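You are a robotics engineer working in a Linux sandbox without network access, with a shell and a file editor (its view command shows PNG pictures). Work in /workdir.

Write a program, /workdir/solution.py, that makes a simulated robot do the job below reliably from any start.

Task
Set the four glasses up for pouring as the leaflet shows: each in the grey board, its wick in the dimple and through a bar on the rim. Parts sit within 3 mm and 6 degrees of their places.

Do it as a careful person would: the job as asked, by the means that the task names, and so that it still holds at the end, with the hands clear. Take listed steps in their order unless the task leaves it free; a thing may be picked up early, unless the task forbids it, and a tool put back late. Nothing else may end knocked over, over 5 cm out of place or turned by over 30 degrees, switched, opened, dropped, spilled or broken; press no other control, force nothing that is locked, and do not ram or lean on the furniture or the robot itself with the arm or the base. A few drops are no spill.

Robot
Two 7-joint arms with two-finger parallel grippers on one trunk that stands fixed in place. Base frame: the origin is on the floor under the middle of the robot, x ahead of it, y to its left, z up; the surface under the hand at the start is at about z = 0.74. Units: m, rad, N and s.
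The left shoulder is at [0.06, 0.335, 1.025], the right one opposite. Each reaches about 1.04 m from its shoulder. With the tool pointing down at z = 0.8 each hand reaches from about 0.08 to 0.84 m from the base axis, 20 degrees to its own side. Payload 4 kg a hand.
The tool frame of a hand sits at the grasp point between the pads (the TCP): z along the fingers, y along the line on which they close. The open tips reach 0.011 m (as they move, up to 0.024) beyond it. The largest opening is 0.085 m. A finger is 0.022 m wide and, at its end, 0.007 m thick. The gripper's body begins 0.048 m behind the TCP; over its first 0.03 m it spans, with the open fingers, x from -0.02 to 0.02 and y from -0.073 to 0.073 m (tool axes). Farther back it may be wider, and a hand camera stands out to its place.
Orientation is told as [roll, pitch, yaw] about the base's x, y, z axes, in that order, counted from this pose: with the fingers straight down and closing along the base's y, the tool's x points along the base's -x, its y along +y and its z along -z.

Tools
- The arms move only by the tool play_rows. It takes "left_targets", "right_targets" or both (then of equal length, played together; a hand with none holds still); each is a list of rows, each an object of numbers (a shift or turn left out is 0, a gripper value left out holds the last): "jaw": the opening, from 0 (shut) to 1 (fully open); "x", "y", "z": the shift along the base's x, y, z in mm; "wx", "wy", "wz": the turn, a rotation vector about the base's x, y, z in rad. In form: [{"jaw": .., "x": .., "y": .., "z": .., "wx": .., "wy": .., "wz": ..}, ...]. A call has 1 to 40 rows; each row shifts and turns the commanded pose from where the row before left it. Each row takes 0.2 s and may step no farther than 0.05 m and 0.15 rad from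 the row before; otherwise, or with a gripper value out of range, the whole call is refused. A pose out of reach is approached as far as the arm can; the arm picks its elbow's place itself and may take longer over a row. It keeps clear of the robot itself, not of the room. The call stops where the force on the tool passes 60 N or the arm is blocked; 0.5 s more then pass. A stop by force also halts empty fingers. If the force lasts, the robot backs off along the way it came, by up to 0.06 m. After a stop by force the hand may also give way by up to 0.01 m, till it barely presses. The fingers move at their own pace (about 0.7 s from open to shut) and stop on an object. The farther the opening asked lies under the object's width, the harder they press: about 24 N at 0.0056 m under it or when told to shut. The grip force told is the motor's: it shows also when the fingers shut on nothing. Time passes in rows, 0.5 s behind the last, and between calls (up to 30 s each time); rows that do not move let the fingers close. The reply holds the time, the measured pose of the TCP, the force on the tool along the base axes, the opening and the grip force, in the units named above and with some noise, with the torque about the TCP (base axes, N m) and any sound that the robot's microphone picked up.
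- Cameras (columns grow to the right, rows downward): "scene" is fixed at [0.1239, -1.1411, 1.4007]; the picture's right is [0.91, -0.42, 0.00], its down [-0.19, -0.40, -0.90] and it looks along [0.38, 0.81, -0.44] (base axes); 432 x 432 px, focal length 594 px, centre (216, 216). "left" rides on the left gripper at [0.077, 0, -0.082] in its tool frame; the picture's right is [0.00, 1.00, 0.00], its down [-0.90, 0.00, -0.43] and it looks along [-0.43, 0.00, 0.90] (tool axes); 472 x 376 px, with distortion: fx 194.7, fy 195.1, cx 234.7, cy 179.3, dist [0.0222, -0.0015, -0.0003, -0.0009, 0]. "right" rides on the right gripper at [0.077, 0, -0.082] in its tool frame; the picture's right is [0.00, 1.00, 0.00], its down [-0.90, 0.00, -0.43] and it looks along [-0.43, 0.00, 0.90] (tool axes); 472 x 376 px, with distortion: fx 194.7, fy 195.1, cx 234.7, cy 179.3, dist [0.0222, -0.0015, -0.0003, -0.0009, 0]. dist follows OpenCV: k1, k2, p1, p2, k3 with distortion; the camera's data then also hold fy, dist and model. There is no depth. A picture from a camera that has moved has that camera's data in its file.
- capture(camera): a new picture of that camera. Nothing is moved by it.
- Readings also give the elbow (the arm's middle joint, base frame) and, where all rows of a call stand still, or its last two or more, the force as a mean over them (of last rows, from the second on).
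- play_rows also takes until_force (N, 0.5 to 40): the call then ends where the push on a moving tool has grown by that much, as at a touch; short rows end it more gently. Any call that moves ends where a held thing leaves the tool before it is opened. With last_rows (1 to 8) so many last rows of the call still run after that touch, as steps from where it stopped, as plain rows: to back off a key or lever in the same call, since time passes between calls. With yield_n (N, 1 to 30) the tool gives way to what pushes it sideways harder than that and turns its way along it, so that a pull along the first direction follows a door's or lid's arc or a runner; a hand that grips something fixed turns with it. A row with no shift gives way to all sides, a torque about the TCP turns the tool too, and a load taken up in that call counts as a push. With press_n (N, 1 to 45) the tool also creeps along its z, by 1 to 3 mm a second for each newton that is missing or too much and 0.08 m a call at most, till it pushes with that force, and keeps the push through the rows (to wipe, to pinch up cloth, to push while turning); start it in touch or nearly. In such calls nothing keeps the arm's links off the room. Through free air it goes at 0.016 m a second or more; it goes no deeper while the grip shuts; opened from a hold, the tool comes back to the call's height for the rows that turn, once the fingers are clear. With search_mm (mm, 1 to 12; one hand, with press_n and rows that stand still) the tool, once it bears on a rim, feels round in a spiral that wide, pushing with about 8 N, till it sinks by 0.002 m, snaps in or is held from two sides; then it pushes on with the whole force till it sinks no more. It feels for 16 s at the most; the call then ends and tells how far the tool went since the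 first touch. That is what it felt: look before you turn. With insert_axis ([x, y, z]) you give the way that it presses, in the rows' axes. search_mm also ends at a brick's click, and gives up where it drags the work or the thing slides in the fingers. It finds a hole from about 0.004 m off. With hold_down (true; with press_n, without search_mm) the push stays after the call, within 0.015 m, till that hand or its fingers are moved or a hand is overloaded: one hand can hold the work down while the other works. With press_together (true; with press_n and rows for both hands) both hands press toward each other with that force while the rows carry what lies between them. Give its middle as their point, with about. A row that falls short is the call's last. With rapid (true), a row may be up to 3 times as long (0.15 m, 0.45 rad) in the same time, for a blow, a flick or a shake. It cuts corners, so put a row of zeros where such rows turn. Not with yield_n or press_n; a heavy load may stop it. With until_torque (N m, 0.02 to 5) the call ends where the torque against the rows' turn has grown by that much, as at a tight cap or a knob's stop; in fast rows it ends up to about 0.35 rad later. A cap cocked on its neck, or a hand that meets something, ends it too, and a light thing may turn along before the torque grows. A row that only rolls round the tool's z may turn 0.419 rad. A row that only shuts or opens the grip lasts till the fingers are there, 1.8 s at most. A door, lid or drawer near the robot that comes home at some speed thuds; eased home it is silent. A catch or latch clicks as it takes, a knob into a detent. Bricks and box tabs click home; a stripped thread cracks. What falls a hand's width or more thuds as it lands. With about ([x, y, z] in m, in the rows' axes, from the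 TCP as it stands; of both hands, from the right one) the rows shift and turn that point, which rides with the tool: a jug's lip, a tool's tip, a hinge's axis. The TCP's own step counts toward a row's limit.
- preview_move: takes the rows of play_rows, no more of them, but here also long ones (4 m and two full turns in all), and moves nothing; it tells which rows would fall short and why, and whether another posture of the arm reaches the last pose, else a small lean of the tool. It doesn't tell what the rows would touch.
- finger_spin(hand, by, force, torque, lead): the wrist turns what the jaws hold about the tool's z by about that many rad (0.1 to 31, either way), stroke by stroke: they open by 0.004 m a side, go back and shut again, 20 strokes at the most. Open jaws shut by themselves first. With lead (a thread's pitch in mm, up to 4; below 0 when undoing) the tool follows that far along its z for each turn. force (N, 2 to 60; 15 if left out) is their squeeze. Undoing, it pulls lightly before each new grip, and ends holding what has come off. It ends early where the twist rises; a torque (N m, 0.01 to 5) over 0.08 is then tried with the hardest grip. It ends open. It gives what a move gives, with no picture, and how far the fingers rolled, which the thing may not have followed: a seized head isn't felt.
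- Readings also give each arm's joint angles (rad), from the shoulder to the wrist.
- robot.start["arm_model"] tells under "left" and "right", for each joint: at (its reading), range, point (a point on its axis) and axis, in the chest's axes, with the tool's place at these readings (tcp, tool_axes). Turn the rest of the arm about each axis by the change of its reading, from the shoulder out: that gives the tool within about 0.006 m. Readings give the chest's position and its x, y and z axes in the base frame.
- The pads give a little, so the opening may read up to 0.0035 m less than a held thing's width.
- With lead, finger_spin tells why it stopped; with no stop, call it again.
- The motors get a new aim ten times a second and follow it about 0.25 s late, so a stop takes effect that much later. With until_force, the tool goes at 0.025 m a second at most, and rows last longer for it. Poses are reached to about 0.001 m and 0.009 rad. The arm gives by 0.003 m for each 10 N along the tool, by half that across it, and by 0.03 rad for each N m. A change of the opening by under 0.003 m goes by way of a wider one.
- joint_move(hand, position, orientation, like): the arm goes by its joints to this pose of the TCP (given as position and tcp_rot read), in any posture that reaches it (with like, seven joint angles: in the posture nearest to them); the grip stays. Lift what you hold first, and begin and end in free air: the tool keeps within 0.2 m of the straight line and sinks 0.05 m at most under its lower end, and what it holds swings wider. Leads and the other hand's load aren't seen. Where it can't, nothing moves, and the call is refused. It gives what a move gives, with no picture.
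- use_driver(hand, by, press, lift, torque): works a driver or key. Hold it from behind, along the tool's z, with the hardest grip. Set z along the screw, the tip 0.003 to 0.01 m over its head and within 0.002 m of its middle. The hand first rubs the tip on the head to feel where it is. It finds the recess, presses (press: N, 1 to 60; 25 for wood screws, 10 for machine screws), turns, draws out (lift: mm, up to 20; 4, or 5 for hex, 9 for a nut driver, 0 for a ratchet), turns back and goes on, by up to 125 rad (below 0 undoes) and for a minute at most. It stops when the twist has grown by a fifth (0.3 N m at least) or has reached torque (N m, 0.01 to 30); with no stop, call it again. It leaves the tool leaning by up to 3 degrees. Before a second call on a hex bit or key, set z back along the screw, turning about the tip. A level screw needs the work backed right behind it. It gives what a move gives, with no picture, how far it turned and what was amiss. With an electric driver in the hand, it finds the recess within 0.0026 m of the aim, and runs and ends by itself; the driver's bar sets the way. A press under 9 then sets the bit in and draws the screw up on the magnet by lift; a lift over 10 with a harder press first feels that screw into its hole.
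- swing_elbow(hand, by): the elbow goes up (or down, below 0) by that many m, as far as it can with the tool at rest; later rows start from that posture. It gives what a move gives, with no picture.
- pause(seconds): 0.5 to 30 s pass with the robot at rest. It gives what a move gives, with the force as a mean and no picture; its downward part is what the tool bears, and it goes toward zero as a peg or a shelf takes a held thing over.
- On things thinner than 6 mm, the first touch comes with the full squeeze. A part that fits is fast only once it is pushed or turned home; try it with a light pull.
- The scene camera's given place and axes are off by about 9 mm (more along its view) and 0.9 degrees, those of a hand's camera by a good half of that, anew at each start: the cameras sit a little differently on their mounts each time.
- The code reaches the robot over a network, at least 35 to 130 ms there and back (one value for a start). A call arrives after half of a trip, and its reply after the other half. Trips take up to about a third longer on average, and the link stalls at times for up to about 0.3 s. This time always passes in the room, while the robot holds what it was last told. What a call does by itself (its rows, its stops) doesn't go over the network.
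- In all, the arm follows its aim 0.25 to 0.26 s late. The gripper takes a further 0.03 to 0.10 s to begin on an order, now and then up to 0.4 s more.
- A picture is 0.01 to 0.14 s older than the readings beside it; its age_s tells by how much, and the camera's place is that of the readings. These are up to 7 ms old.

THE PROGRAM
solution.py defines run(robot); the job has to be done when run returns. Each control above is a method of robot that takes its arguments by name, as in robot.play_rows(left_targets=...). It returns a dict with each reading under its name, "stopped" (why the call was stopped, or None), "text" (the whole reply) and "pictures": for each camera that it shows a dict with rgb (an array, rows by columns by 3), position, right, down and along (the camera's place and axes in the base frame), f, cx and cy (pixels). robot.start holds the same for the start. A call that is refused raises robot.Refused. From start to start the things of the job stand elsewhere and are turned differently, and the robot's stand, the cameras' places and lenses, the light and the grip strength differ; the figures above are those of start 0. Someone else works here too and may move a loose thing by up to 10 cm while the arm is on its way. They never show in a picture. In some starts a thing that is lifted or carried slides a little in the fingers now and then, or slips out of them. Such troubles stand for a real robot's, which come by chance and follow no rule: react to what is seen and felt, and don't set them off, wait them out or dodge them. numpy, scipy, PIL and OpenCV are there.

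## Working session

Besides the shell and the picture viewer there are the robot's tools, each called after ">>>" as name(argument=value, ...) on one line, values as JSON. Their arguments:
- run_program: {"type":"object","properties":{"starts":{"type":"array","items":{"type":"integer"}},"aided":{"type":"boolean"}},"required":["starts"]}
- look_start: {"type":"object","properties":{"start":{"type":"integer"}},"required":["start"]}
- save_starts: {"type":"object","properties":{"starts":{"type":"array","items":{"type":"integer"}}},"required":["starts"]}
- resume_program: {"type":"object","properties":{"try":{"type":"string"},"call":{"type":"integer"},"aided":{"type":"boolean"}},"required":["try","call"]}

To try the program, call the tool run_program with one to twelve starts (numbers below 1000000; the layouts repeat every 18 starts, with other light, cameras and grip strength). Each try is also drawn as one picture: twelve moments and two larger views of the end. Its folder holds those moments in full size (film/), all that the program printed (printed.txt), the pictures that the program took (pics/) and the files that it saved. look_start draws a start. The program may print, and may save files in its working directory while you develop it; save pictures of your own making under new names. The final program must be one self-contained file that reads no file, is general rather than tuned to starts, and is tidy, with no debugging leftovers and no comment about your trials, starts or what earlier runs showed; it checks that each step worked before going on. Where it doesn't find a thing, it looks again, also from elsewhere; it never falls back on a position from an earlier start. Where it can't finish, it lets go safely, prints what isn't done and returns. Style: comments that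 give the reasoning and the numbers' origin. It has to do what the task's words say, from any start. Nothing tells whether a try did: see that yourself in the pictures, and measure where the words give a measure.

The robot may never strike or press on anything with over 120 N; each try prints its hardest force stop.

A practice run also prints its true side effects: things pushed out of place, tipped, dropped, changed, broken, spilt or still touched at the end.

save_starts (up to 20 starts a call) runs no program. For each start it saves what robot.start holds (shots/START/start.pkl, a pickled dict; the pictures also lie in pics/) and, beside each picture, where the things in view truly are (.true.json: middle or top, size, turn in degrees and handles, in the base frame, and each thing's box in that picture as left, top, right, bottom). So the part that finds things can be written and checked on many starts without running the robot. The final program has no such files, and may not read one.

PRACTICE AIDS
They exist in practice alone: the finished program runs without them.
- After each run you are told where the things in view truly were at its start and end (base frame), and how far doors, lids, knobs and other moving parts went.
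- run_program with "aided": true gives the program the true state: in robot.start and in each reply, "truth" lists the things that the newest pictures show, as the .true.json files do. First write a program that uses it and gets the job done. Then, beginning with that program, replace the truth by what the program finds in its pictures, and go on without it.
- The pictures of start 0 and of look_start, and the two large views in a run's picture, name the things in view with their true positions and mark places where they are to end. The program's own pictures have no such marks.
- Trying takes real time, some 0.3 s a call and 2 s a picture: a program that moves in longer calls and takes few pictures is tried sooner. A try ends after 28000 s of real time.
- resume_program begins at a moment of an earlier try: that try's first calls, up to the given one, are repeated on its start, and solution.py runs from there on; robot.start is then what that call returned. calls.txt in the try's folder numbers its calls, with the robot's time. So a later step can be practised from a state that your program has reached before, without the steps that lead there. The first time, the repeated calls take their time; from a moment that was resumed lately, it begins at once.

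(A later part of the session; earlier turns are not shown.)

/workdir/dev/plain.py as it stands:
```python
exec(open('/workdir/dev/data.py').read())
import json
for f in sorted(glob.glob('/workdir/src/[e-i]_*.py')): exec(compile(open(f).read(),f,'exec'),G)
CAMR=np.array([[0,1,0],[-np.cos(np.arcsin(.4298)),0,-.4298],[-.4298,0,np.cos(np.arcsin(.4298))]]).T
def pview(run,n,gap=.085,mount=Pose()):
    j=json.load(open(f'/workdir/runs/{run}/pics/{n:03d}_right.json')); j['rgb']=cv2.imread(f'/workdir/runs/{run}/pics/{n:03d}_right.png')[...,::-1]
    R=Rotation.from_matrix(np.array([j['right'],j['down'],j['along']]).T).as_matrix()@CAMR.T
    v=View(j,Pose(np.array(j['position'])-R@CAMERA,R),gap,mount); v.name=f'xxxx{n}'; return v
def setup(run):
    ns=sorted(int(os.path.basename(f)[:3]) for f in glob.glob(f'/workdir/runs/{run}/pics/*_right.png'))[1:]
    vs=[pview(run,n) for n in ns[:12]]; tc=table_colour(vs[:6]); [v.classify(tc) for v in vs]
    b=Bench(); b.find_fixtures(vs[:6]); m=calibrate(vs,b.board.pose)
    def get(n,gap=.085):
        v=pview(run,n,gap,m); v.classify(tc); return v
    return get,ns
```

```bash
cd /workdir && sed -n 1145,1593p solution.py
```

```text
class Hand:
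    """Moves among the things on the bench, and picks up, carries and puts down one part at a time."""

    def __init__(self, arm, bench):
        self.arm, self.bench = arm, bench
        self.held = self.grasp = self.in_hand = None

    @property
    def foot(self):
        """Where the held part's foot is."""
        return self.arm.tool(self.in_hand.p)

    def planner(self, *but):
        return Planner(self.arm, self.bench.things(*but))

    def righting_move(self, thing):
        """Considers a dozen spots, 45 mm apart, round this hand's work place."""
        spots = []
        for spot in self.bench.free_spots(thing, np.r_[WORK_PLACES[self.arm.side], TABLE]):
            if len(spots) < 12 and all(norm(spot - other) > 0.045 for other in spots):
                spots.append(spot)
        return self.planner(thing).righting_move(thing, spots)

    def way_to(self, goal, gap):
        """Poses that lead to goal, or to as low above it as is safe.

        A load goes low, and round things rather than over them, so that it would fall little and on nothing.
        """
        start = self.arm.tool
        relief, points = Relief(self.bench.things(self.held)), hand_points(round(max(gap or 0, self.arm.gap), 3))
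        detours = [(0.5, 0)]
        if self.held:
            points = np.vstack([points] + [self.in_hand(piece) for piece in pieces(self.held.kind)])
            detours = itertools.product((0.3, 0.8), (0, -0.06, 0.06, -0.12, 0.12))
        across = np.cross(UP, goal.p - start.p) / (norm((goal.p - start.p)[:2]) + 0.02)
        ways = []
        for share, aside in detours:
            via = between(start, goal, share).shifted(across * aside)
            if self.held:
                via.p[2] = min(start.p[2], goal.p[2])
            # A load may slide by almost 3 cm before it leaves the fingers.
            way = arch([start] + course(start, via, 0.015) + course(via, goal, 0.015), points, relief,
                       0.03 if self.held else 0.02)
            places = np.array([pose.p for pose in way])
            cells = tuple(cell_of(places).T)
            if aside == 0 or (self.bench.room[cells][1:-1].min() > 0.03 and max(map(self.arm.stretch, way)) < REACH):
                # The cost is the mean height; being over things counts as 6 cm more, a detour as a fifth of its width.
                over_things = 1 - np.mean(relief.clear(0.02)[cells])
                ways.append((places[:, 2].mean() + 0.06 * over_things + 0.2 * abs(aside), way))
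        return min(ways, key=cost_of)[1]

    def travel(self, goal, gap=None):
        """The arm picks its own posture, and may wind itself against a joint's stop; going home unwinds it."""
        for unwind in (False, True):
            if unwind:
                self.arm.go_home()
            way = self.way_to(goal, gap)
            self.arm.move(*way, gap=gap)
            # After a long way the arm lags by a few millimetres, which the measured steps that follow take out.
            if norm(self.arm.tool.p - way[-1].p) > 0.006:
                self.arm.move(way[-1])
            if norm(self.arm.tool.p - way[-1].p) < 0.008:
                return
        raise Trouble("the arm fell short of its goal")

    def look_from(self, eye, azimuth=0, lean=LOOKING_DOWN):
        """A picture from that place, or from as near as the arm reaches."""
        arm, R = self.arm, attitude(azimuth, lean)
        tool = Pose(eye - R @ CAMERA, R)
        while not FOLDED < arm.stretch(tool) < REACH - 0.01:
            inward = (arm.shoulder - tool(-UP * WRIST)) * [0.01, 0.01, 0]
            tool = tool.shifted(inward * np.sign(arm.stretch(tool) - FOLDED))
        self.travel(tool)
        return arm.look()

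    def refind(self, thing, span):
        """Measures a part anew from where the hand stands, and tells how far it has moved."""
        if self.arm.table_colour is None:       # the left hand goes by what the right camera has just measured
            return 0
        spans = flat(span, 0.2 if thing.kind == "bar" or thing.astray else 0)
        model = stray_probes if thing.astray else upright_probes
        pose, quality = fit([self.arm.look()], thing.kind, thing.pose, spans, model=model)
        if quality < SURE["stray" if thing.astray else thing.kind]:
            raise Trouble(f"the {NAMES[thing.kind]} is not where it was")
        before, thing.pose = thing.middle, pose
        return norm(thing.middle - before)

    def pick(self, thing, grasp):
        """Someone may move the part at any time, so it is measured from above and again between the fingers."""
        arm, name = self.arm, NAMES[thing.kind]
        self.travel((thing.pose @ grasp.tool).shifted(UP * APPROACH), gap=grasp.opening)
        # A stray part's height is known to 6 mm only, so it seems to shift as the camera moves.
        steady, span = 0.008 if thing.astray else 0.004, 0.008 if thing.kind == "wick" else 0.012
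        if self.refind(thing, span) > steady and self.refind(thing, span) > 0.4 * steady:
            raise Trouble(f"the {name} is being moved")
        target = thing.pose @ grasp.tool
        arm.move(Pose([*target.p[:2], arm.tool.p[2]], target.R))
        if arm.move(target.shifted(UP * 0.002), touch=5):
            raise Trouble(f"the fingers met something on their way to the {name}")
        if self.refind(thing, 0.003 if thing.astray else span) > steady:
            raise Trouble(f"the {name} is being moved")
        arm.steer(np.zeros(3), (thing.pose @ grasp.tool).p)
        arm.grip(0)
        # The closing fingers centre and square the part between them.
        planned = grasp.tool.inverse()
        self.held, self.grasp = thing, grasp
        self.in_hand = Pose(arm.tool.inverse()(thing.pose.p) * [1, 0, 1] + planned.p * Y, planned.R)
        self.check_hold()
        # A glass weighs 1 N. What takes much more is caught somewhere, or is something else.
        if arm.shift(UP * 0.025, step=0.008, touch=6 if thing.astray else None):
            self.held = None
            arm.move(target)
            arm.grip(grasp.opening)
            raise Trouble(f"the {name} does not come free")
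        self.check_hold()

    def holding(self):
        """Shut on nothing, the opening reads 0."""
        return self.held and self.arm.gap > 0.4 * min(self.grasp.width, WICK[0])

    def check_hold(self):
        """The pads give, so the opening reads up to 3.5 mm under the part's width."""
        if not (self.holding() and -0.004 < self.arm.gap - self.grasp.width < 0.003):
            raise Trouble(f"the {NAMES[self.held.kind]} is not held as it should be")

    def look_at_load(self, limit):
        """Measures how the held part lies in the fingers; more than limit of sliding calls for a new grip."""
        self.check_hold()
        view, kind = self.arm.look(), self.held.kind
        expected = view.tool @ self.in_hand
        if kind in ORDER:
            # The search covers the 3 cm that a glass can slide before its rim leaves the pads.
            pose, quality = fit([view], kind, expected.shifted(-UP * 0.012), [0.008, 0.001, 0.018, 0, 0, 0], held=True)
        elif kind == "wick":
            # Tab and bar are too small to tell their distance, so a slide downward shows as a shift across.
            pose, quality = fit([view], kind, expected, [0.006, 0.003, 0, 0, 0, 0], held=True)
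        else:
            pose, quality = fit([view], kind, expected, [0.006, 0, 0, 0, 0, 0], held=True, model=outline_probes)
        if quality < SURE["held" if kind in ORDER else kind]:
            raise Trouble(f"the {NAMES[kind]} has shifted in the fingers")
        if kind != "bar":       # a bar was measured better while it lay on the table
            self.in_hand = view.tool.inverse() @ pose
        if norm(pose.p - expected.p) > limit:
            raise Trouble(f"the {NAMES[kind]} has slid in the fingers")
        return view

    def carry(self, pose):
        self.travel(pose @ self.in_hand.inverse())
        self.check_hold()

    def descend(self, foot, force):
        """Brings the held part's foot over that point and down to it, where nothing should be in its way."""
        self.arm.steer(self.in_hand.p, np.r_[foot[:2], self.foot[2]])
        if self.arm.shift(foot - self.foot, step=0.004, touch=force):
            raise Trouble(f"the {NAMES[self.held.kind]} met something on its way down")
        self.arm.steer(self.in_hand.p, foot)

    def touch_down(self, height, force, step):
        """Lowers the held part till it touches, and tells how far above height its foot then seems to be.

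        It feels down to 12 mm under height, in case the part has been pushed up in the fingers.
        """
        if not self.arm.shift(UP * (height - 0.012 - self.foot[2]), step=step, touch=force):
            raise Trouble(f"the {NAMES[self.held.kind]} meets no ground")
        self.check_hold()
        return self.foot[2] - height

    def release(self):
        """Opens by 4 mm a side, which fits between neighbours, and rises clear of a wick's end."""
        self.held.pose = self.arm.tool @ self.in_hand
        self.arm.grip(min(self.grasp.width + 0.008, FULL_GAP))
        self.held = None
        self.arm.shift(UP * 0.055)

    def put_on_table(self, goal):
        """Lowers the load till it touches, wherever it may have slid to in the fingers."""
        thing = self.held
        self.travel(goal @ self.in_hand.inverse())
        self.arm.shift(UP * (TABLE - self.arm.tool.p[2]), step=0.002, touch=2.5)
        self.release()
        thing.pose = goal

    def let_go(self):
        """Frees the hand after trouble: a part that is still held goes to the nearest free spot of the table."""
        if self.held:
            self.arm.rest()     # fingers that have lost their load need this long to shut
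        if self.holding():
            lie = Pose(R=(self.arm.tool @ self.in_hand).R)
            height = -lie(np.vstack(pieces(self.held.kind)))[:, 2].min()
            goals = [goal for spot in self.bench.free_spots(self.held, self.foot)[:20]
                     for goal in all_round(lie.shifted(spot + UP * height))]
            cost, goal = self.planner(self.held).easiest_goal(self.grasp, goals, self.foot)
            try:
                if cost < np.inf:
                    self.put_on_table(goal)
            except Trouble as trouble:
                print("Setback:", trouble)
        if self.holding():
            self.arm.shift(UP * (TABLE - self.arm.tool.p[2]), step=0.003, touch=3)
            self.release()
        self.held = None


# ------------------------------------------------------------------------------------------------------ the job

# Hand places from which the camera sees the whole table, each part from two places or more.
SURVEY = ((0.46, -0.45), (0.46, -0.19), (0.46, 0.07), (0.68, 0.06), (0.68, -0.19), (0.68, -0.45))
# Azimuth, lean, place along the board and height over the table. Turning the hand about
# tells a fault of the camera's seat from a fault of the board's place.
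CALIBRATION = ((0, 20, 0, 0.24), (-60, 10, 0.06, 0.27), (0, 5, -0.04, 0.25), (80, 10, 0, 0.26),
               (120, -5, 0.04, 0.27), (40, 25, -0.05, 0.25))
AROUND = ((-0.11, 0), (-0.02, 0.12), (0.09, 0), (-0.02, -0.12))      # camera places round a suspect
TRIES = 6           # setbacks in a row, after which a slot is left as it is
ROUNDS = 30         # setbacks in all


class Job:
    """The right hand does the job, so only its camera is calibrated. The left brings it what it cannot reach."""

    def __init__(self, robot):
        self.bench, self.calibrated = Bench(), False
        self.setbacks = (Trouble, robot.Refused, ValueError)        # the last if a spoilt picture leaves nothing to fit
        self.right, self.left = (Hand(Arm(robot, side), self.bench) for side in ("right", "left"))
        self.hand, self.arm = self.right, self.right.arm

    def change_to(self, hand):
        """Only one hand is over the table at a time."""
        if hand is not self.hand:
            self.hand.arm.go_home()
            self.hand.arm.park()
            self.hand = hand
            hand.arm.go_home()

    def survey(self, count):
        """Looks the whole table over, each time from slightly other places."""
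        arm, bench = self.arm, self.bench
        arm.go_home()
        offset = turn(UP * 2.4 * count) @ X * 0.025 * (count > 0)       # 2.4 rad, the golden angle, never repeats
        views = []
        for place in SURVEY:
            arm.move(Pose(np.r_[place, HOME[2]] + offset, arm.home.R), gap=FULL_GAP)
            views.append(arm.look())
        if not self.calibrated:
            self.calibrate_camera(views)
        bench.find_fixtures(views)
        if len(bench.fixtures) < 3 and count < 2:       # what three surveys do not show is not there
            raise Trouble("the leaflet or the wicks' rest does not show")
        bench.measure_board(views, flat(0.01, 0.04))       # the map is good to a few cells and degrees
        if count:
            self.inspect(*bench.slots)
        bench.find_upright(views)
        for kind in ("amber", "frosted", "bar", "wick"):        # the large first, as they would mislead about the small
            self.find_strays(kind, views)

    def find_strays(self, kind, views):
        """Takes a close look, from four sides, at each place where a missing part may be."""
        bench, dismissed = self.bench, []
        while bench.missing(kind) and len(dismissed) < 3:       # after that, a new survey is the better bet
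            guesses = bench.hunches(views, kind, dismissed)
            if not guesses:
                return
            suspect = Thing(kind, guesses[0])
            close = [self.hand.look_from(np.r_[suspect.middle[:2] + offset, 0.995]) for offset in AROUND]
            pose, quality = fit_stray(close, kind, bench.hunches(close, kind, dismissed, suspect.middle) + guesses)
            if quality > SURE["stray"]:
                bench.add_stray(kind, pose, close)
            else:
                dismissed.append(suspect)

    def set_upright(self, thing):
        """Stands a fallen, hemmed-in or far part up in the open, if one of the hands can grip it."""
        for _ in range(4):      # at worst: out of a corner, upside down to its side, stood up; one to spare
            moves = ((hand, hand.righting_move(thing)) for hand in (self.right, self.left))
            hand, move = next((entry for entry in moves if entry[1]), (None, None))
            if not move:
                return
            grasp, goal = move
            self.change_to(hand)
            hand.pick(thing, grasp)
            hand.put_on_table(goal)
            self.change_to(self.right)
            thing.pose = settle(thing.kind, goal)
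            thing.astray = thing.pose.tilt > DEG
            if not thing.astray:
                return

    def calibrate_camera(self, views):
        """The camera sits some 5 mm and half a degree off its given place, far more than the parts allow."""
        arm, bench = self.arm, self.bench
        arm.table_colour = table_colour(views)
        for view in views:
            view.classify(arm.table_colour)
        bench.find_fixtures(views)
        close = [self.hand.look_from(bench.board.pose([along, 0, height]), azimuth * DEG, lean * DEG)
                 for azimuth, lean, along, height in CALIBRATION]
        arm.mount = calibrate(views + close, bench.board.pose)
        for view in views:
            view.remount(arm.mount)
        self.calibrated = True

    def inspect(self, *slots):
        """Looks at each slot from both sides, at a slant at which the wick's end stands out beside a bar."""
        for slot in slots:
            eyes = [self.bench.socket(slot).p + [-0.05, side, 0.24] for side in (-0.12, 0.12)]
            eyes.sort(key=lambda eye: norm(eye - self.arm.tool.p))
            self.bench.read_slot(slot, [self.hand.look_from(eye) for eye in eyes])

    def fetch(self, kind, goals, *beside):
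        """Picks up the loose part of that kind that is easiest to take to one of the goals; returns that goal.

        At the goal, the fingers may come close to the things beside.
        """
        hand, parts = self.hand, [thing for thing in self.bench.loose if thing.kind == kind]
        for out_of_reach in [None] + parts:
            if out_of_reach:
                self.set_upright(out_of_reach)
            plans = [(*hand.planner(part).plan(part, grasps(kind), goals, hand.planner(part, *beside)), part)
                     for part in parts if not part.astray]
            cost, grasp, goal, part = min(plans, key=cost_of, default=(np.inf, None, None, None))
            if cost < np.inf:
                hand.pick(part, grasp)
                return goal
        raise Trouble(f"no {NAMES[kind]} shows within reach")

    def seat_glass(self, slot):
        """Brings a glass to 3 mm over the board, then feels it down to the socket's floor, 13 mm lower."""
        hand, bench = self.hand, self.bench
        goal = self.fetch(slot.kind, all_round(bench.socket(slot)))
        # A glass that has slid half out of the fingers may tilt; it can still be seated if a new grip is no better.
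        limit = 0.008 if slot.failures < 2 else 0.02
        hand.look_at_load(limit)
        hand.carry(goal)
        # This one view may not show the board's ends, so it may shift the board only by the survey's error.
        bench.measure_board([hand.look_at_load(limit)], flat(0.001))
        floor = bench.socket(slot).p
        hand.descend(floor + UP * (BOARD[2] - SOCKET_FLOOR + 0.003), 5)
        above = hand.touch_down(floor[2], 6, 0.003)
        # The socket has 1 mm of play, no more than the error of measuring, so the glass may land on its edge.
        if above > 0.003:
            self.arm.feel_for_hole(0.004, 6)
            hand.check_hold()
            above = hand.foot[2] - floor[2]
        if above > 0.003:
            raise Trouble("the glass does not enter its socket")
        self.leave(slot, "glass")

    def hover(self, slot, goal, height, limit):
        """Brings the load between the slot's glass and its neighbour, where one picture shows load and rim.

        The bright tab also stands out there against the board.
        """
        hand, along = self.hand, self.bench.board.pose.R @ X
        toward_camera = (goal @ hand.in_hand.inverse()).R @ X @ along
        # A bar that is held by its ends would hide a glass that lies beyond it.
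        side = -np.sign(toward_camera if hand.held.kind == "bar" and abs(toward_camera) > 0.7 else slot.along)
        hand.carry(goal.shifted(along * side * 0.04 - X * 0.014 + UP * height))
        self.bench.measure_glass(slot, hand.look_at_load(limit))

    def stand_wick(self, slot):
        """Stands a wick's tab in the dimple. Forces of 2 to 3 N are gentle, yet well over the noise of 0.5 N."""
        hand, bench = self.hand, self.bench
        self.hover(slot, self.fetch("wick", all_round(bench.dimple(slot))), GLASS[2] + 0.016, 0.002)
        floor = bench.dimple(slot).p
        hand.descend(floor + UP * (DIMPLE_DEPTH + 0.003), 3)
        above = hand.touch_down(floor[2], 2, 0.001)
        if above < -0.002:      # it is held higher than was thought, so its height tells nothing
            self.arm.rub(0.002, 2.5)
        # The tab has 0.75 mm of play. If it has landed on the dimple's edge, it drops in as it is slid round.
        for radius in (0.001, 0.002, 0.003):
            if above > DIMPLE_DEPTH * 0.4:
                self.arm.rub(radius, 2.5)
                above = hand.foot[2] - floor[2]
        if above > DIMPLE_DEPTH * 0.4:
            raise Trouble("the tab does not find the dimple")
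        self.leave(slot, "wick")

    def lay_bar(self, slot):
        """Threads a bar on the wick and lays it on the rim, aiming anew 3 mm before each of the two meets it."""
        hand, bench = self.hand, self.bench
        seat = bench.bar_seat(slot)
        wick_end = DIMPLE_FLOOR + WICK[2] - GLASS[2]        # over the rim
        goal = self.fetch("bar", [seat, seat @ Pose(R=turn(UP * np.pi))], slot.wick, slot.glass)
        self.hover(slot, goal, wick_end + 0.02, 0.004)
        seat = bench.bar_seat(slot).p
        # The countersink under the bar catches the wick's end from 3.5 mm off; the feet then go round the rim.
        hand.descend(seat + UP * (wick_end + BAR_FEET + 0.003), 2.5)
        hand.descend(seat + UP * (BAR_FEET + 0.003), 2.5)
        above = hand.touch_down(seat[2], 3, 0.002)
        if above > BAR_FEET / 2:
            raise Trouble("the bar does not settle on the rim")
        # Let go from just above, the bar is centred once more, and the opening tips cannot catch inside the rim.
        self.arm.steer(hand.in_hand.p, seat + UP * (above + 0.0018))
        self.leave(slot, "bar")

    def leave(self, slot, part):
        """Lets the held part go in its slot, and looks whether it sits right."""
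        self.bench.loose.remove(self.hand.held)
        setattr(slot, part, self.hand.held)
        self.hand.release()
        self.inspect(slot)
        if part in slot.lacks():
            raise Trouble(f"the {part} does not sit right")

    def fill_slots(self):
        """In the leaflet's order: all glasses, then all wicks, then all bars."""
        for part, step in (("glass", self.seat_glass), ("wick", self.stand_wick), ("bar", self.lay_bar)):
            for slot in self.bench.slots:
                if slot.lacks()[:1] == [part] and slot.failures < TRIES:
                    try:
                        step(slot)
                    except self.setbacks:
                        slot.failures += 1
                        raise
                    slot.failures = 0
        self.inspect(*self.bench.slots[::-1])
        if any(slot.lacks() and slot.failures < TRIES for slot in self.bench.slots):
            raise Trouble("a part has left its place")

    def work(self):
        """After any setback the hand is freed and the table is looked at anew, so no stale knowledge is used."""
        for count in range(ROUNDS):
            try:
                self.hand.let_go()
                self.change_to(self.right)
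                self.left.arm.park()
                self.survey(count)
                for thing in sorted(self.bench.loose, key=lambda thing: -thing.middle[2]):      # the upper ones first
                    if thing.astray:
                        self.set_upright(thing)
                self.fill_slots()
                break
            except self.setbacks as trouble:
                print("Setback:", trouble)
        try:
            self.hand.let_go()
            self.hand.arm.go_home()
        except self.setbacks as trouble:
            print("The hand could not withdraw:", trouble)


def run(robot):
    """Does the job, and says what is left undone."""
    job = Job(robot)
    job.work()
    undone = [f"socket {number} from the left lacks its {', '.join(slot.lacks())}"
              for number, slot in enumerate(job.bench.slots, 1) if slot.lacks()]
    print("Not done: " + "; ".join(undone) if undone else "All four glasses are set up.")
```

```bash
cd /workdir && cat dev/hooks.py && cat dev/seq.py && sed -n 1,80p dev/t220.py && sed -n 178,510p solution.py
```

```text
# ---- development hooks ----
import pickle as _pk, time as _t
np.set_printoptions(precision=1, suppress=True, linewidth=200)
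_S = dict(n=0, truth=[], tag='x', log=None, last={})
_KIND = {'amber glass': 'amber', 'frosted glass': 'frosted', 'tabbed wick': 'wick', 'wick bar': 'bar', 'pouring board': 'board', 'wick rest': 'rest', 'leaflet': 'leaflet'}
def _log(*a):
    if _S['log'] is None: _S['log'] = open('log.txt', 'w')
    print(*a, file=_S['log'], flush=True)
def _held(o):
    j = _S.get('job'); j = j and j.hand
    if not (j and j.held and o.get('truth')): return ''
    mid = (Pose(o['right_position'], Rotation.from_euler('xyz', o['right_tcp_rot']).as_matrix() @ np.diag([-1., 1, -1])) @ j.in_hand)(UP * j.held.size[2] / 2)
    ts = [t for t in o['truth'] if _KIND.get(t['name']) == j.held.kind]
    if not ts: return ''
    t = min(ts, key=lambda t: norm(t['centre'] - mid))
    return f"HELD {j.held.kind} {(t['centre'] - mid) * 1e3} tilt {t['tilt']}"
_init = Job.__init__
def _init2(self, robot): _init(self, robot); _S['job'] = self
Job.__init__ = _init2
class _Robot:
    def __init__(s, r): s.r = r; s.start = r.start; s.Refused = r.Refused; s.o = r.start; s.calls = 0
    def __getattr__(s, name):
        def call(**k):
            import sys
            o = getattr(s.r, name)(**k); s.calls += 1
            if name == 'capture':
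                fr = sys._getframe(1); arm = fr.f_locals.get('self'); fr = fr.f_back
                while fr.f_code.co_name in ('look_from', '<listcomp>', 'look', '<genexpr>'): fr = fr.f_back
                _S['n'] += 1; _S['truth'] = o.get('truth', [])
                d = {**s.o, **o, 'mount': np.r_[arm.mount.p, Rotation.from_matrix(arm.mount.R).as_rotvec()]}; d.pop('arm_model', None)
                _pk.dump(d, open(f"p{_S['n']:03d}_{fr.f_code.co_name}.pkl", 'wb'))
                _log(f" pic {_S['n']} {fr.f_code.co_name} call {s.calls}")
            else:
                s.o = o
                if name != 'pause':
                    if 'left_targets' in k or k.get('hand') == 'left':
                        _log(f"   #{s.calls} LEFT {name[:5]} t={o['time']} {np.array(o['left_position'])*1e3} gap={o['left_finger_gap']*1e3:.1f} F={o['left_contact_force']} J={np.array(o['left_joint angles'])}", (o['stopped'] or '')[:60]); return o
                    n = len(k.get('right_targets', []))
                    R = Rotation.from_euler('xyz', o['right_tcp_rot']).as_matrix() @ np.diag([-1., 1, -1])
                    _log(f"   #{s.calls} {name[:5]} n={n} t={o['time']} {np.array(o['right_position'])*1e3} {angles(R)/DEG} gap={o['right_finger_gap']*1e3:.1f} F={o['right_contact_force']} J={np.array(o['right_joint angles'])}", (o['stopped'] or '')[:60], 'cmd', np.sum([[r.get(a, 0) for a in 'xyz'] for r in k.get('right_targets', [{}])], 0), _held(o))
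            return o
        return call
_fit = fit
def fit(views, kind, guess, spans, **k):
    import sys
    pose, q = _fit(views, kind, guess, spans, **k)
    if _S.get('quiet'): return pose, q
    fr = sys._getframe(1)
    while fr.f_code.co_name[0] == '<': fr = fr.f_back
    ts = [t for t in _S['truth'] if _KIND.get(t['name']) == kind]; e = ''
    if ts:
        mid = pose(UP * SIZES[kind][2] / 2); t = min(ts, key=lambda t: norm(t['centre'] - mid))
        e = f"err {(mid - t['centre'])*1e3} ttilt {t['tilt']}" + (f" dyaw {(pose.yaw/DEG-t['yaw']+90)%180-90:.1f}" if kind in ('bar', 'board') else '')
    _log(f"N {fr.f_code.co_name} {kind} {pose.p*1e3} tilt {pose.tilt/DEG:.0f} d={norm(pose.p-guess.p)*1e3:.1f} q={q:.2f}", e)
    return pose, q
def _wrap(cls, name, text):
    f = getattr(cls, name)
    def g(s, *a, **k):
        r = f(s, *a, **k); _log('N', name, text(s, r, *a)); return r
    setattr(cls, name, g)
_wrap(Hand, 'touch_down', lambda s, r, *a: f'{s.held.kind} {r*1e3:.1f}')
_wrap(Arm, 'rub', lambda s, r, *a: f'{a} {s.tool.p*1e3}')
_pick = Hand.pick
def _pick2(s, thing, grasp):
    _log('N plan', thing.kind, thing.pose.p * 1e3, angles((thing.pose @ grasp.tool).R) / DEG, grasp.width); return _pick(s, thing, grasp)
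Hand.pick = _pick2
_print = print
def print(*a, **k):
    _print(*a, **k)
    if 'file' not in k: _log('N PRINT', *a)
_run = run
def run(robot):
    t = _t.process_time()
    try: _run(_Robot(robot))
    finally: _log('cpu', _t.process_time() - t)
_fs = fit_stray
def fit_stray(views, kind, guesses):
    _S['quiet'] = True
    try: pose, q = _fs(views, kind, guesses)
    finally: _S['quiet'] = False
    if pose is not None:
        t = Thing(kind, settle(kind, pose)); ts = [u for u in _S['truth'] if _KIND.get(u['name']) == kind]; e = ''
        if ts:
            u = min(ts, key=lambda u: norm(u['centre'] - t.middle)); e = f"err {(t.middle - u['centre'])*1e3} ttilt {u['tilt']}"
        _log(f"N stray {kind} {t.middle*1e3} tilt {pose.tilt/DEG:.0f}->{t.pose.tilt/DEG:.0f} z {np.round(pose.R[:,2]*10)} q={q:.2f}", e)
    else: _log('N stray', kind, 'no guesses')
    return pose, q
_wrap(Bench, 'hunches', lambda s, r, *a: f"{a[1]} {len(r)} {Thing(a[1], r[0]).middle*1e3 if r else ''}")
_put = Hand.put_on_table
def _put2(s, goal):
    _log('N put', s.held.kind, goal.p * 1e3, f'tilt {goal.tilt/DEG:.0f}', angles((goal @ s.in_hand.inverse()).R) / DEG); return _put(s, goal)
Hand.put_on_table = _put2
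# deliberate drops, to practise the recovery
DROPS = {}; SHARE = 1.1
_carry = Hand.carry
def _carry2(s, pose):
    k = 'glass' if s.held.kind in ORDER else s.held.kind
    n = _S.setdefault('carries', {}); n[k] = n.get(k, 0) + 1
    if n[k] in DROPS.get(k, ()) and s.arm.robot.start['time'] == 0:
        rng = np.random.default_rng(int(s.arm.robot.start['pictures']['right']['rgb'].sum()) + n[k])
        way = s.way_to(pose @ s.in_hand.inverse(), None); share = min(1, rng.uniform(0, SHARE)); i = max(1, int(share * len(way)))
        s.arm.move(*way[:i]); _log('N DROP', s.held.kind, f'{share:.2f}', s.foot * 1e3); r = s.arm.robot
        try: s.arm.move(*(way[i:i + 4] + way[min(i + 3, len(way) - 1):][:1] * 2), gap=min(FULL_GAP, s.arm.gap + .012))
        except Trouble: pass
        s.arm.rest(); s.arm.shift(UP * .06); s.arm.grip(0)
        _log('N DROPPED at call', r.calls); s.check_hold()
    return _carry(s, pose)
Hand.carry = _carry2
_survey = Job.survey
def _survey2(s, count): return _survey(s, count + (s.arm.robot.start['time'] > 0))
Job.survey = _survey2

# scatter scenario: drop several parts at once, then recover
SCATTER = None
_fill = Job.fill_slots
def _fill2(s):
    if not SCATTER: return _fill(s)
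    if _S.get('scattered') or s.arm.robot.start['time'] > 0:
        if any(s.bench.missing(k) for k in COUNTS) or any(t.astray for t in s.bench.loose): raise Trouble('strays left')
        return
    _S['scattered'] = True; h, b = s.hand, s.bench
    rng = np.random.default_rng(int(s.arm.robot.start['pictures']['right']['rgb'].sum()))
    for kind, where, tip in SCATTER:
        try:
            parts = [t for t in b.loose if t.kind == kind and not t.astray and not hasattr(t, 'done')]
            if where == 'board': p = b.board.pose([rng.uniform(-.15, .15), rng.uniform(-.05, .05), 0])
            else:
                spots = b.free_spots(Thing('amber', Pose()), np.array([.62, rng.uniform(-.45, .05), TABLE]))[:12]; p = spots[rng.integers(len(spots))]
            if where == 'lay':
                goals = [grounded(kind, p, turn(UP * rng.uniform(0, 7)) @ turn(Y * np.pi / 2) @ turn(UP * sp)) for _ in range(3) for sp in np.arange(12) * np.pi / 6]
                plans = [(*h.planner(part).plan(part, [g for g in stray_grasps(kind) if angles(g.tool.R)[1] > 0], goals, h.planner(part)), part) for part in parts]
                cost, grasp, goal, part = min(plans, key=lambda e: e[0])
                if not grasp: raise Trouble('no lay plan')
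                h.pick(part, grasp); h.put_on_table(goal); part.done = True; _log('N DROP lay', kind, goal.R[:, 2] * 10); continue
            goals = all_round(Pose(p + UP * .05))
            plans = [(*h.planner(part).plan(part, grasps(kind), goals, h.planner(part)), part) for part in parts]
            cost, grasp, goal, part = min(plans, key=lambda e: e[0]); h.pick(part, grasp)
            tool = goal @ h.in_hand.inverse(); a = angles(tool.R); a[0] += rng.uniform(-.5, .5)
            if kind == 'bar': a[2] += tip * DEG
            else: a[1] += tip * DEG
            try: h.travel(Pose(tool.p, attitude(*a)))
            except Trouble: pass
            _log('N DROP', kind, where, tip, h.foot * 1e3)
            s.arm.robot.play_rows(right_targets=[dict(jaw=min(1, s.arm.gap / FULL_GAP + .3))]); s.arm.rest(); s.arm.shift(UP * .06)
            part.pose = Pose(p); part.done = True; h.held = None
        except Trouble as e: _log('N scatter trouble', e); h.let_go()
    _log('N DROPPED at call', s.arm.robot.calls); raise Trouble('scattered')
Job.fill_slots = _fill2


# deliberate misses of the socket
MISS = 0
_descend = Hand.descend
def _descend2(s, foot, force):
    if MISS and s.held.kind in ORDER:
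        _S['miss'] = _S.get('miss', 0) + 1; off = turn(UP * (2.2 * _S['miss'] + s.arm.robot.start['right_position'][0] * 1e3)) @ X * MISS
        _log('N MISS', off * 1e3); foot = foot + off
    return _descend(s, foot, force)
Hand.descend = _descend2
_play = Arm.play
def _play2(s, rows, **k):
    r = _play(s, rows, **k)
    if 'search_mm' in k: _log('N SEARCH', s.robot.o['text'][:400].replace('\n', ' | '))
    return r
Arm.play = _play2
class _Stop(Exception): pass
_stand = Job.stand_wick
def _stand2(s, slot):
    if MISS: raise _Stop()
    return _stand(s, slot)
Job.stand_wick = _stand2
_run3 = run
def run(robot):
    try: _run3(robot)
    except _Stop: pass
import sys,glob,json,cv2,numpy as np
run=sys.argv[1]
fs=sorted(glob.glob(f'/workdir/runs/{run}/pics/*_right.png'))
if len(sys.argv)==2:
    for f in fs:
        j=json.load(open(f[:-4]+'.json')); print(f.split('/')[-1][:3],(np.array(j['position'])*1e3).round().astype(int).tolist(),end=' | ')
else:
    ims=[]
    for n in sys.argv[2:]:
        im=cv2.imread(f'/workdir/runs/{run}/pics/{int(n):03d}_right.png')[90:340,110:360]; im=cv2.resize(im,None,fx=1.5,fy=1.5); cv2.putText(im,n,(4,18),0,.6,(0,255,0),2); ims.append(im)
    while len(ims)%4: ims.append(ims[0]*0)
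    cv2.imwrite('/workdir/v/a.png',np.vstack([np.hstack(ims[i:i+4]) for i in range(0,len(ims),4)]))
exec(open('/workdir/dev/plain.py').read())
get,ns=setup('034_start220'); ims=[]
b=Bench(); vs=[get(n) for n in ns[:6]]; b.find_fixtures(vs); b.measure_board(vs); print('board',b.board.pose.p*1e3,b.board.pose.yaw/DEG)
for i,n in enumerate(ns[12:90],12):
    v=pview('034_start220',n); p=v.tool.p
    if p[2]>1.02 and ns[i-1] and pview('034_start220',ns[i-1]).tool.p[2]<1:
        vs=[get(m) for m in ns[i:i+6]]; b.find_fixtures(vs); b.measure_board(vs); print(n,'survey board',b.board.pose.p*1e3,b.board.pose.yaw/DEG)
    if abs(p[0]-.63)<.015 and .81<p[2]<.87 and -.31<p[1]<-.03:
        v=get(n,.0495); a=angles(v.tool.R)/DEG
        g=Grasp([0,0,.039],[0,0,.008],0,round((a[1]-15)/10)*10+15,.05,.075); e=v.tool@g.tool.inverse()
        (p,q),k=max(((fit([v],k,e.shifted(-UP*.012),[.008,.001,.018,0,0,0],held=True),k) for k in('amber','frosted')),key=lambda r:r[0][1])
        one=fit([v],'board',b.board.pose,flat(.003,.01))[0]
        print(n,k,a,p.p*1e3,'slide',(p.p-e.p)*1e3,round(q,2),'tilt',round(p.tilt/DEG,1),'one-view board',one.p*1e3)
# ----------------------------------------------------------------------------------------------------- pictures

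def disc(radius):
    return cv2.getStructuringElement(cv2.MORPH_ELLIPSE, (2 * radius + 1,) * 2)


def thin_lines(image):
    """By how much each pixel stands out as part of something bright and under 7 px wide, as a wick's stem is."""
    return cv2.morphologyEx(cv2.GaussianBlur(image.astype(np.float32), (0, 0), 0.6), cv2.MORPH_TOPHAT, disc(3))


class View:
    """A hand camera's picture, with the map from the room to its pixels."""

    def __init__(self, picture, tool, gap, mount):
        self.rgb = picture["rgb"].astype(np.float32)
        self.focal = np.array([picture["f"], picture["fy"]])
        self.centre = np.array([picture["cx"], picture["cy"]])
        self.distortion = picture["dist"]
        axes = np.array([picture["right"], picture["down"], picture["along"]]).T
        self.nominal = Pose(picture["position"], Rotation.from_matrix(axes).as_matrix())
        self.tool, self.layers = tool, {}
        self.fingers = [tool(grid(*box).reshape(-1, 3)) for box in hand_boxes(gap)[:10]]
        self.remount(mount)

    def remount(self, mount):
        """Takes the camera's true pose to be mount, in the frame of its given pose."""
        self.camera = self.nominal @ mount
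        self.hidden = self.covered(self.fingers, 1)

    def pixels(self, points):
        """Where the points show, by OpenCV's lens model. Those far to the side or behind land outside the picture."""
        local = (points - self.camera.p) @ self.camera.R
        depth = np.maximum(local[..., 2], 1e-3)
        x, y = np.clip(local[..., 0] / depth, -2, 2), np.clip(local[..., 1] / depth, -2, 2)
        k1, k2, p1, p2, k3 = self.distortion
        r2 = x * x + y * y
        gain = 1 + r2 * (k1 + r2 * (k2 + r2 * k3))
        bent = [x * gain + 2 * p1 * x * y + p2 * (r2 + 2 * x * x), y * gain + p1 * (r2 + 2 * y * y) + 2 * p2 * x * y]
        return np.stack(bent, -1) * self.focal + self.centre

    def covered(self, clouds, margin):
        """The pixels that convex clouds of points cover, with a margin of so many pixels."""
        mask = np.zeros(self.rgb.shape[:2], np.uint8)
        for cloud in clouds:
            cv2.fillConvexPoly(mask, cv2.convexHull(self.pixels(cloud).round().astype(np.int32)), 1)
        return cv2.dilate(mask, np.ones((2 * margin + 1,) * 2, np.uint8)) > 0

    def sample(self, image, points):
        """The image's values where the points show; NaN outside the picture."""
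        spot = self.pixels(points)
        return ndimage.map_coordinates(image, [spot[..., 1], spot[..., 0]], order=1, cval=np.nan)

    def read(self, layer, points, held=False):
        """A layer's values at the points; NaN behind the fingers, unless the points are on what these hold."""
        image = self.layers[layer]
        return self.sample(image if held else np.where(self.hidden, np.nan, image), points)

    def classify(self, table):
        """Derives the layers that the things are found in. table is the table top's colour.

        Colours are taken relative to the table's, which cancels the camera's brightness and cast. As logarithms of
        (green, red / green, blue / green), the things then measure about:
            table (0, 0, 0)     board (-0.15, -0.25, 0.2)     wood (0.3, 0, -0.16)
            amber (-0.75, 0.33, -0.4)     frosted (0.3, -0.14, 0.14)
        Each ramp lies between the values that it tells apart.
        """
        relative = (self.rgb + 2) / (table + 2)         # the 2 tames the grain in dark pixels
        r, g, b = np.moveaxis(relative, -1, 0)
        smooth = np.log(cv2.GaussianBlur(relative.astype(np.float32), (0, 0), 0.6))
< truncated lines 273-274 >
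...ld = blue - red
        wood = ramp(blue, -0.05, -0.12) * ramp(red, 0.18, 0.11) * ramp(light, -0.45, -0.15)
        # Edges are measured in linear mixes of the channels, where blur does not shift them.
        # Both mixes are 0 on the board, whether it is lit or in shadow.
        warm, yellow = r - 0.63 * b, g - 0.8 * b
        # A stem stands out by about 0.2 in blue against table and amber, and by 0.07 in yellow against frosted glass.
        thin = np.minimum(np.maximum(thin_lines(b) / 0.2, thin_lines(yellow) / 0.07), 1.5)
        background = (cv2.medianBlur(self.rgb.astype(np.uint8), 25) + 2.0) / (table + 2)
        self.layers = dict(
            table=ramp(np.hypot(red, blue), 0.11, 0.06),
            board=ramp(cold, 0.31, 0.40) * ramp(light, 0.12, 0),
            amber=ramp(red, 0.07, 0.17) * ramp(light, -0.1, -0.35),
            frosted=ramp(cold, 0.07, 0.15) * ramp(light, -0.28, -0.12) * ramp(cold, 0.42, 0.36),
            stem=cv2.dilate(ramp(thin, 0.3, 0.7) * (1 - wood), disc(1)),
            speck=np.minimum(norm(smooth - np.log(background)), 0.6),       # anything small that differs
            wood=wood, light=light, red=red, blue=blue, b=b, warm=warm, yellow=yellow, thin=thin)


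def table_colour(views):
    """The commonest hue in front of the robot is the table top's."""
    points = grid(np.arange(0.42, 0.8, 0.015), np.arange(-0.48, 0.16, 0.015), [TABLE]).reshape(-1, 3)
    colours = np.vstack([np.stack([view.sample(view.rgb[..., i], points) for i in range(3)], -1) for view in views])
    colours = colours[colours[:, 1] > 45]       # leaves out the black hand, and what is outside the picture
    hues = np.log((colours[:, [0, 2]] + 2) / (colours[:, [1]] + 2))
    alike = norm(hues[::20, None] - hues) < 0.05
    return np.median(colours[alike[alike.sum(1).argmax()]], 0)


def nearest(views, point):
    """The three views that were taken closest to the point."""
    return sorted(views, key=lambda view: norm(view.camera.p - point))[:3]


# ----------------------------------------------------------------------------------- fitting shapes to pictures
#
# A probe is a weighted sum of a layer's values at a few points of a thing's frame, which is about 1 where the picture
# shows what the thing would show there. Probes come in sets: (layer, points by weight and probe, weights).

# The least quality of fit at which a thing counts as seen. In plain view things fit with 0.5 to 0.7, and a place
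# where they are not with 0.1 to 0.2. Less is asked of what is partly hidden: the board by glasses and fingers,
# a seated glass by the board and its bar, a held wick's tab by the stem. More is asked of a held glass, since the
# dark fingers can pass for part of a rim.
SURE = dict(board=0.2, amber=0.35, frosted=0.35, held=0.5, seated=0.09, wick=0.2, stub=0.4, bar=0.33, stray=0.3)
# The layer in which all of a thing's faces differ from its surroundings, and about half that difference.
OUTLINES = dict(board=("warm", -0.15), amber=("red", 0.1), frosted=("b", 0.15), bar=("blue", -0.1))


def step_probes(layer, points, normals, reach, contrast):
    """Probes for an edge: the layer is higher inside than outside (lower, if contrast is negative)."""
    return layer, np.stack([points - normals * reach, points + normals * reach]), np.array([1, -1]) / contrast


def ridge_probes(layer, points, normals, reach, contrast):
    """Probes for a line: the layer is higher on it than beside it (lower, if contrast is negative)."""
    spots = np.stack([points, points - normals * reach, points + normals * reach])
    return layer, spots, np.array([1, -0.5, -0.5]) / contrast


def rectangle(size):
    """Points on the sides of a box's top, 8 mm apart and away from the corners, and their outward normals."""
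    points, normals = [], []
    for out, along in ((0, 1), (1, 0)):
        places = np.linspace(-0.5, 0.5, max(5, round(size[along] / 0.008))) * (size[along] - 0.008)
        for sign, place in itertools.product((-1, 1), places):
            normals.append(sign * np.eye(3)[out])
            points.append(normals[-1] * size[out] / 2 + np.eye(3)[along] * place + UP * size[2])
    return np.array(points), np.array(normals)


def outline(kind, eye, count):
    """Points on a thing's outline as seen from eye, and the outward normals there; all in the thing's frame."""
    ahead = UP * SIZES[kind][2] / 2 - eye
    across = np.linalg.svd(ahead[None])[2][1:].T
    cones = []      # for each piece, the planes from the eye through the edges of its outline
    for piece in pieces(kind):
        shadow = (piece - eye) @ across / ((piece - eye) @ ahead)[:, None]
        hull = cv2.convexHull(shadow.astype(np.float32), returnPoints=False)[:, 0]
        starts, ends = piece[hull], piece[np.roll(hull, -1)]
        normals = np.cross(starts - eye, ends - eye)
        normals *= (np.sign(normals @ (eye - piece.mean(0))) / norm(normals))[:, None]
        cones.append((starts, ends, normals, norm(shadow[hull] - shadow[np.roll(hull, -1)])))
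    starts, ends, normals, lengths = map(np.concatenate, zip(*cones))
    evenly = (np.arange(count) + 0.5) / count * lengths.sum()
    places = np.interp(evenly, np.r_[0, lengths.cumsum()], np.arange(len(lengths) + 1))
    edge = places.astype(int)
    points, normals = starts[edge] + (ends - starts)[edge] * (places % 1)[:, None], normals[edge]
    # Where one piece lies in front of another, its edge is no part of the outline.
    covered = np.any([((points + normals * 0.001 - eye) @ cone[2].T).max(1) < 0 for cone in cones], 0)
    return points[~covered], normals[~covered]


def outline_probes(kind, view, pose):
    """Probes for a thing in any attitude. They reach 1.5 px to either side, just beyond the lens's blur."""
    eye = pose.inverse()(view.camera.p)
    layer, contrast = OUTLINES[kind]
    points, normals = outline(kind, eye, 100 if kind == "board" else 60)
    return [step_probes(layer, points, normals, 1.5 * norm(eye) / view.focal[0], contrast)]


def upright_probes(kind, view, pose):
    """Probes for the sharpest marks of an upright thing: a glass's rim and foot, a wick's tab, a wooden top."""
    eye = pose.inverse()(view.camera.p)
    pixel = norm(eye - UP * SIZES[kind][2] * (kind != "wick")) / view.focal[0]      # its width at the mark
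    if kind in ORDER:
        ring = circle(48)
        contrast = 0.1 if kind == "frosted" else -0.1
        rim = ridge_probes("b", ring * RIM_RADIUS + UP * GLASS[2], ring, 0.0015 + 1.7 * pixel, contrast)
        near = ring[(ring @ eye > 0.035) & (ring @ eye > 0.5 * norm(eye[:2]))]      # the foot shows on this side only
        layer, contrast = ("b", 0.15) if kind == "frosted" else ("red", 0.08)
        return [rim, step_probes(layer, near * GLASS[0] / 2, near, 2.5 * pixel, contrast)]
    if kind == "wick":
        ring = circle(24)
        return [step_probes(layer, ring * TAB_RADIUS + UP * TAB, ring, 1.5 * pixel, contrast)
                for layer, contrast in (("b", 0.4), ("blue", 0.15))]
    if kind == "board":
        return outline_probes(kind, view, pose)
    return [step_probes("yellow", *rectangle(SIZES[kind]), 1.5 * pixel, 0.1)]


def stem_probes(view, pose, heights):
    """Probes for a wick's stem at those heights."""
    eye = pose.inverse()(view.camera.p)
    pixel = norm(eye - UP * heights.mean()) / view.focal[0]
    return ridge_probes("thin", heights[:, None] * UP, unit(np.cross(UP, eye)), WICK[0] / 2 + 2 * pixel, 0.4)


def stub_probes(kind, view, pose):
    """The end of a wick that shows above a bar, whose top is 63 mm over the tab."""
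    return [stem_probes(view, pose, np.linspace(0.072, SIZES[kind][2] - 0.001, 16))]


def tab_probes(view, pose):
    """A tab mirrors light or dark, but unlike the wick's other end it is wide. One diameter shows from anywhere."""
    across = unit(np.cross(UP, pose.inverse()(view.camera.p)))
    points = np.outer(np.r_[np.linspace(-0.006, -0.004, 6), np.linspace(0.004, 0.006, 6)], across)
    return "speck", np.stack([points, unit(points) * 0.011]) + UP * TAB / 2, np.array([1, -1]) / 0.15


def end_probes(kind, view, pose):
    """Tells the ends of a lying glass apart: an amber one's closed end looks paler, a frosted one's open end."""
    ring, contrast = circle(12) * 0.012, 0.1 if kind == "amber" else -0.1
    facing = abs(pose.inverse()(view.camera.p)[2] - GLASS[2] / 2) > 0.07 and pose.tilt > 60 * DEG
    return [("b", np.stack([ring, ring + UP * GLASS[2]]), np.array([1, -1]) / contrast)] if facing else []


def stray_probes(kind, view, pose):
    """Probes for a part in any attitude. A line that goes on beyond a wick's ends counts against it."""
    if kind == "bar":
        return outline_probes(kind, view, pose)
    if kind in ORDER:
        return outline_probes(kind, view, pose) + end_probes(kind, view, pose)
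    heights = np.linspace(0.011, WICK[2] - 0.001, 36)
    layer, inner, weights = stem_probes(view, pose, heights)
    outer = stem_probes(view, pose, np.where(heights > WICK[2] / 2, 2 * WICK[2] + 0.001 - heights, -heights))[1]
    return [(layer, np.vstack([inner, outer]), np.r_[weights, -weights]), tab_probes(view, pose)]


def agreement(view, probes, turns, shifts, held):
    """For many poses at once: each probe's verdict, NaN where it is hidden. None exceeds 1, so no glint decides."""
    layer, spots, weights = probes
    values = view.read(layer, np.einsum("mij,knj->mkni", turns, spots, optimize=True) + shifts[:, None, None], held)
    signal = np.einsum("mkn,k->mn", values, weights)
    return signal / (1 + abs(signal))


def fit(views, kind, guess, spans, held=False, model=upright_probes):
    """The pose near guess that best explains the pictures, and its quality: the probes' mean verdict.

    spans tell how far to search in three shifts and three turns, along the base's axes or, for a held part, the
    tool's. The search tries random poses, and then round after round new ones that spread as the 16 best do.
    """
    frame = views[0].tool @ Pose(UP * 0.012) if held else Pose(guess.p)     # a held part would turn about the pads
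    local = frame.inverse() @ guess
    tests = [(view, probes) for view in views for probes in model(kind, view, guess)]
    free = np.flatnonzero(spans)
    random = np.random.default_rng(0)
    samples = random.uniform(-1, 1, (1200, len(free)))
    samples[0] = 0
    for _ in range(12):
        moves = np.zeros((len(samples), 6))
        moves[:, free] = samples * np.array(spans)[free]
        turned = frame.R @ turn(moves[:, 3:])
        turns, shifts = turned @ local.R, frame(moves[:, :3]) + turned @ local.p
        verdicts = np.hstack([agreement(view, probes, turns, shifts, held) for view, probes in tests])
        # Up to half of the probes may be hidden without loss. Among equal poses, the one nearest to guess wins.
        scores = np.nansum(verdicts, 1) / np.maximum(np.isfinite(verdicts).sum(1), 0.5 * verdicts.shape[1])
        ranks = np.argsort(0.01 * (samples ** 2).sum(1) - scores)[:16]
        best, offsets = ranks[0], samples[ranks] - samples[ranks[0]]
        samples = np.vstack([samples[best], samples[best] + random.normal(0, 0.3, (160, len(ranks))) @ offsets])
        samples = samples.clip(-1.5, 1.5)
    return Pose(shifts[best], turns[best]), scores[best]


def flat(shift, yaw=0):
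    """The spans of a search in which a part stays on the ground."""
    return [shift, shift, 0, 0, 0, yaw]


def shows_top(views, pose):
    """A bar's top is evenly lit, to 3 %, but for its hole. Its side and underside vary by 8 % and more."""
    points = grid(np.linspace(-0.03, 0.03, 31), np.linspace(-0.005, 0.005, 6), [BAR[2]]).reshape(-1, 3)
    points = pose(points[norm(points[:, :2]) > 0.0045])
    return any(view.read("light", points).std() < 0.055 for view in views)


def calibrate(views, board):
    """The camera's true pose in the frame of its given one, from the board's outline in many views.

    That pose and the board's place and yaw are solved for together, so that all rays to the edges meet the board's.
    """
    points, normals = rectangle(BOARD)
    points = points - UP * 0.001        # the edge shows about this much under the top

    def poses(state):
        return Pose(state[:3], turn(state[3:6])), board @ Pose([*state[6:8], 0], turn(UP * state[8]))

    def edges(view, pose, reach):
        """Which edge points are seen between board and table, and the rays to them in the camera's frame."""
        offsets = np.linspace(-reach, reach, 41)
        spots, outward = pose(points), normals @ pose.R.T
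        profiles = view.read("warm", spots[:, None] + offsets[:, None] * outward[:, None])
        slopes = ndimage.gaussian_filter1d(profiles, 0.0006 / (offsets[1] - offsets[0]), order=1, axis=1)
        # On the sides that face the camera, the board's flank lies between its top and the table.
        usable = np.isfinite(slopes).all(1) & (((view.camera.p - spots) * outward).sum(1) < 0)
        slopes = np.nan_to_num(slopes)
        peak = np.maximum(slopes - 0.6 * slopes.max(1, keepdims=True), 0) + 1e-12
        found = spots + outward * (peak @ offsets / peak.sum(1))[:, None]
        usable &= view.read("board", found - outward * 0.005) > 0.5
        usable &= view.read("table", found + outward * 0.005) > 0.5
        return usable, view.camera.inverse()(found[usable])

    def misses(state, sightings):
        """By how many pixels each ray misses its edge."""
        mount, pose = poses(state)
        errors = []
        for view, (usable, rays) in zip(views, sightings):
            camera = pose.inverse() @ view.nominal @ mount
            way = rays @ camera.R.T
            hits = camera.p + way * ((points[0, 2] - camera.p[2]) / way[:, 2])[:, None]
            errors.append(((hits - points[usable]) * normals[usable]).sum(1) / norm(rays) * view.focal[0])
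        return np.concatenate(errors)

    state = np.zeros(9)
    for reach in (0.02, 0.008, 0.005, 0.005):       # the given pose may put an edge 15 mm off
        for view in views:
            view.remount(poses(state)[0])
        sightings = [edges(view, poses(state)[1], reach) for view in views]
        if sum(len(rays) for _, rays in sightings) < 150:       # a view of the whole board gives about 50
            raise Trouble("too little of the board's outline shows")
        result = optimize.least_squares(misses, state, args=(sightings,), loss="soft_l1", f_scale=0.2, x_scale=1e-3)
        state = result.x
    if np.median(abs(result.fun)) > 0.5:            # an edge is measured to about 0.1 px
        raise Trouble("the views of the board do not agree")
    return poses(state)[0]


# ----------------------------------------------------------------------------------------- the table from above

# The map covers all that the right hand reaches, and the leaflet behind it, in cells of about one pixel of the survey.
CELL = 0.002
CELLS = grid(np.arange(0.30, 1.10, CELL), np.arange(-0.72, 0.38, CELL), [0])[:, :, 0]
```

```bash
cd /workdir && tail -75 runs/036_start302/calls.txt | cut -c1-220; ls runs/036_start302/pics | tail -8; cat runs/036_start302/pics/$(ls runs/036_start302/pics | grep json | tail -1); nproc
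```

```text
399 633.6 s play_rows
400 640.4 s play_rows
401 641.5 s pause
402 641.5 s capture
403 643.0 s play_rows
404 644.2 s play_rows
405 645.3 s play_rows
406 646.5 s play_rows
407 649.2 s play_rows
408 651.2 s play_rows
409 652.4 s play_rows
410 653.4 s play_rows
411 654.3 s play_rows
412 657.2 s play_rows
413 658.3 s pause
414 658.4 s capture
415 662.4 s play_rows
416 663.5 s pause
417 663.5 s capture
418 670.6 s play_rows
419 671.6 s pause
420 671.7 s capture
421 672.5 s play_rows
422 675.4 s play_rows
423 676.5 s pause
424 676.5 s capture
425 677.8 s play_rows
426 679.0 s play_rows
427 680.1 s play_rows
428 681.5 s play_rows
429 687.9 s play_rows
430 688.9 s pause
431 689.0 s capture
432 690.3 s play_rows
433 691.4 s play_rows
434 692.6 s play_rows
435 693.8 s play_rows
436 694.9 s play_rows
437 697.7 s play_rows
438 699.6 s play_rows
439 700.8 s play_rows
440 701.9 s play_rows
441 702.9 s play_rows
442 704.0 s play_rows
443 707.0 s play_rows
444 708.0 s pause
445 708.1 s capture
446 712.1 s play_rows
447 713.2 s pause
448 713.2 s capture
449 714.7 s play_rows
450 715.8 s pause
451 715.8 s capture
452 720.2 s play_rows
453 721.3 s pause
454 721.4 s capture
455 723.6 s play_rows
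456 724.6 s pause
457 724.7 s capture
458 729.1 s play_rows
459 730.2 s pause
460 730.3 s capture
461 732.5 s play_rows
462 733.6 s pause
463 733.6 s capture
464 738.0 s play_rows
465 739.1 s pause
466 739.2 s capture
467 741.4 s play_rows
468 742.5 s pause
469 742.5 s capture
470 747.0 s play_rows
471 748.0 s pause
472 748.1 s capture
473 750.8 s play_rows
510_right.json
510_right.png
513_right.json
513_right.png
516_right.json
516_right.png
519_right.json
519_right.png
{"position": [0.5812, -0.1713, 0.9912], "right": [-0.0016, -1.0, 0.0011], "down": [-0.9999, 0.0017, 0.0107], "along": [-0.0107, -0.0011, -0.9999], "f": 194.7, "cx": 234.7, "cy": 179.3, "fy": 195.1, "dist": [0.0222, -0.0015, -0.0003, -0.0009, 0], "model": "radial", "age_s": 0.032}2
```

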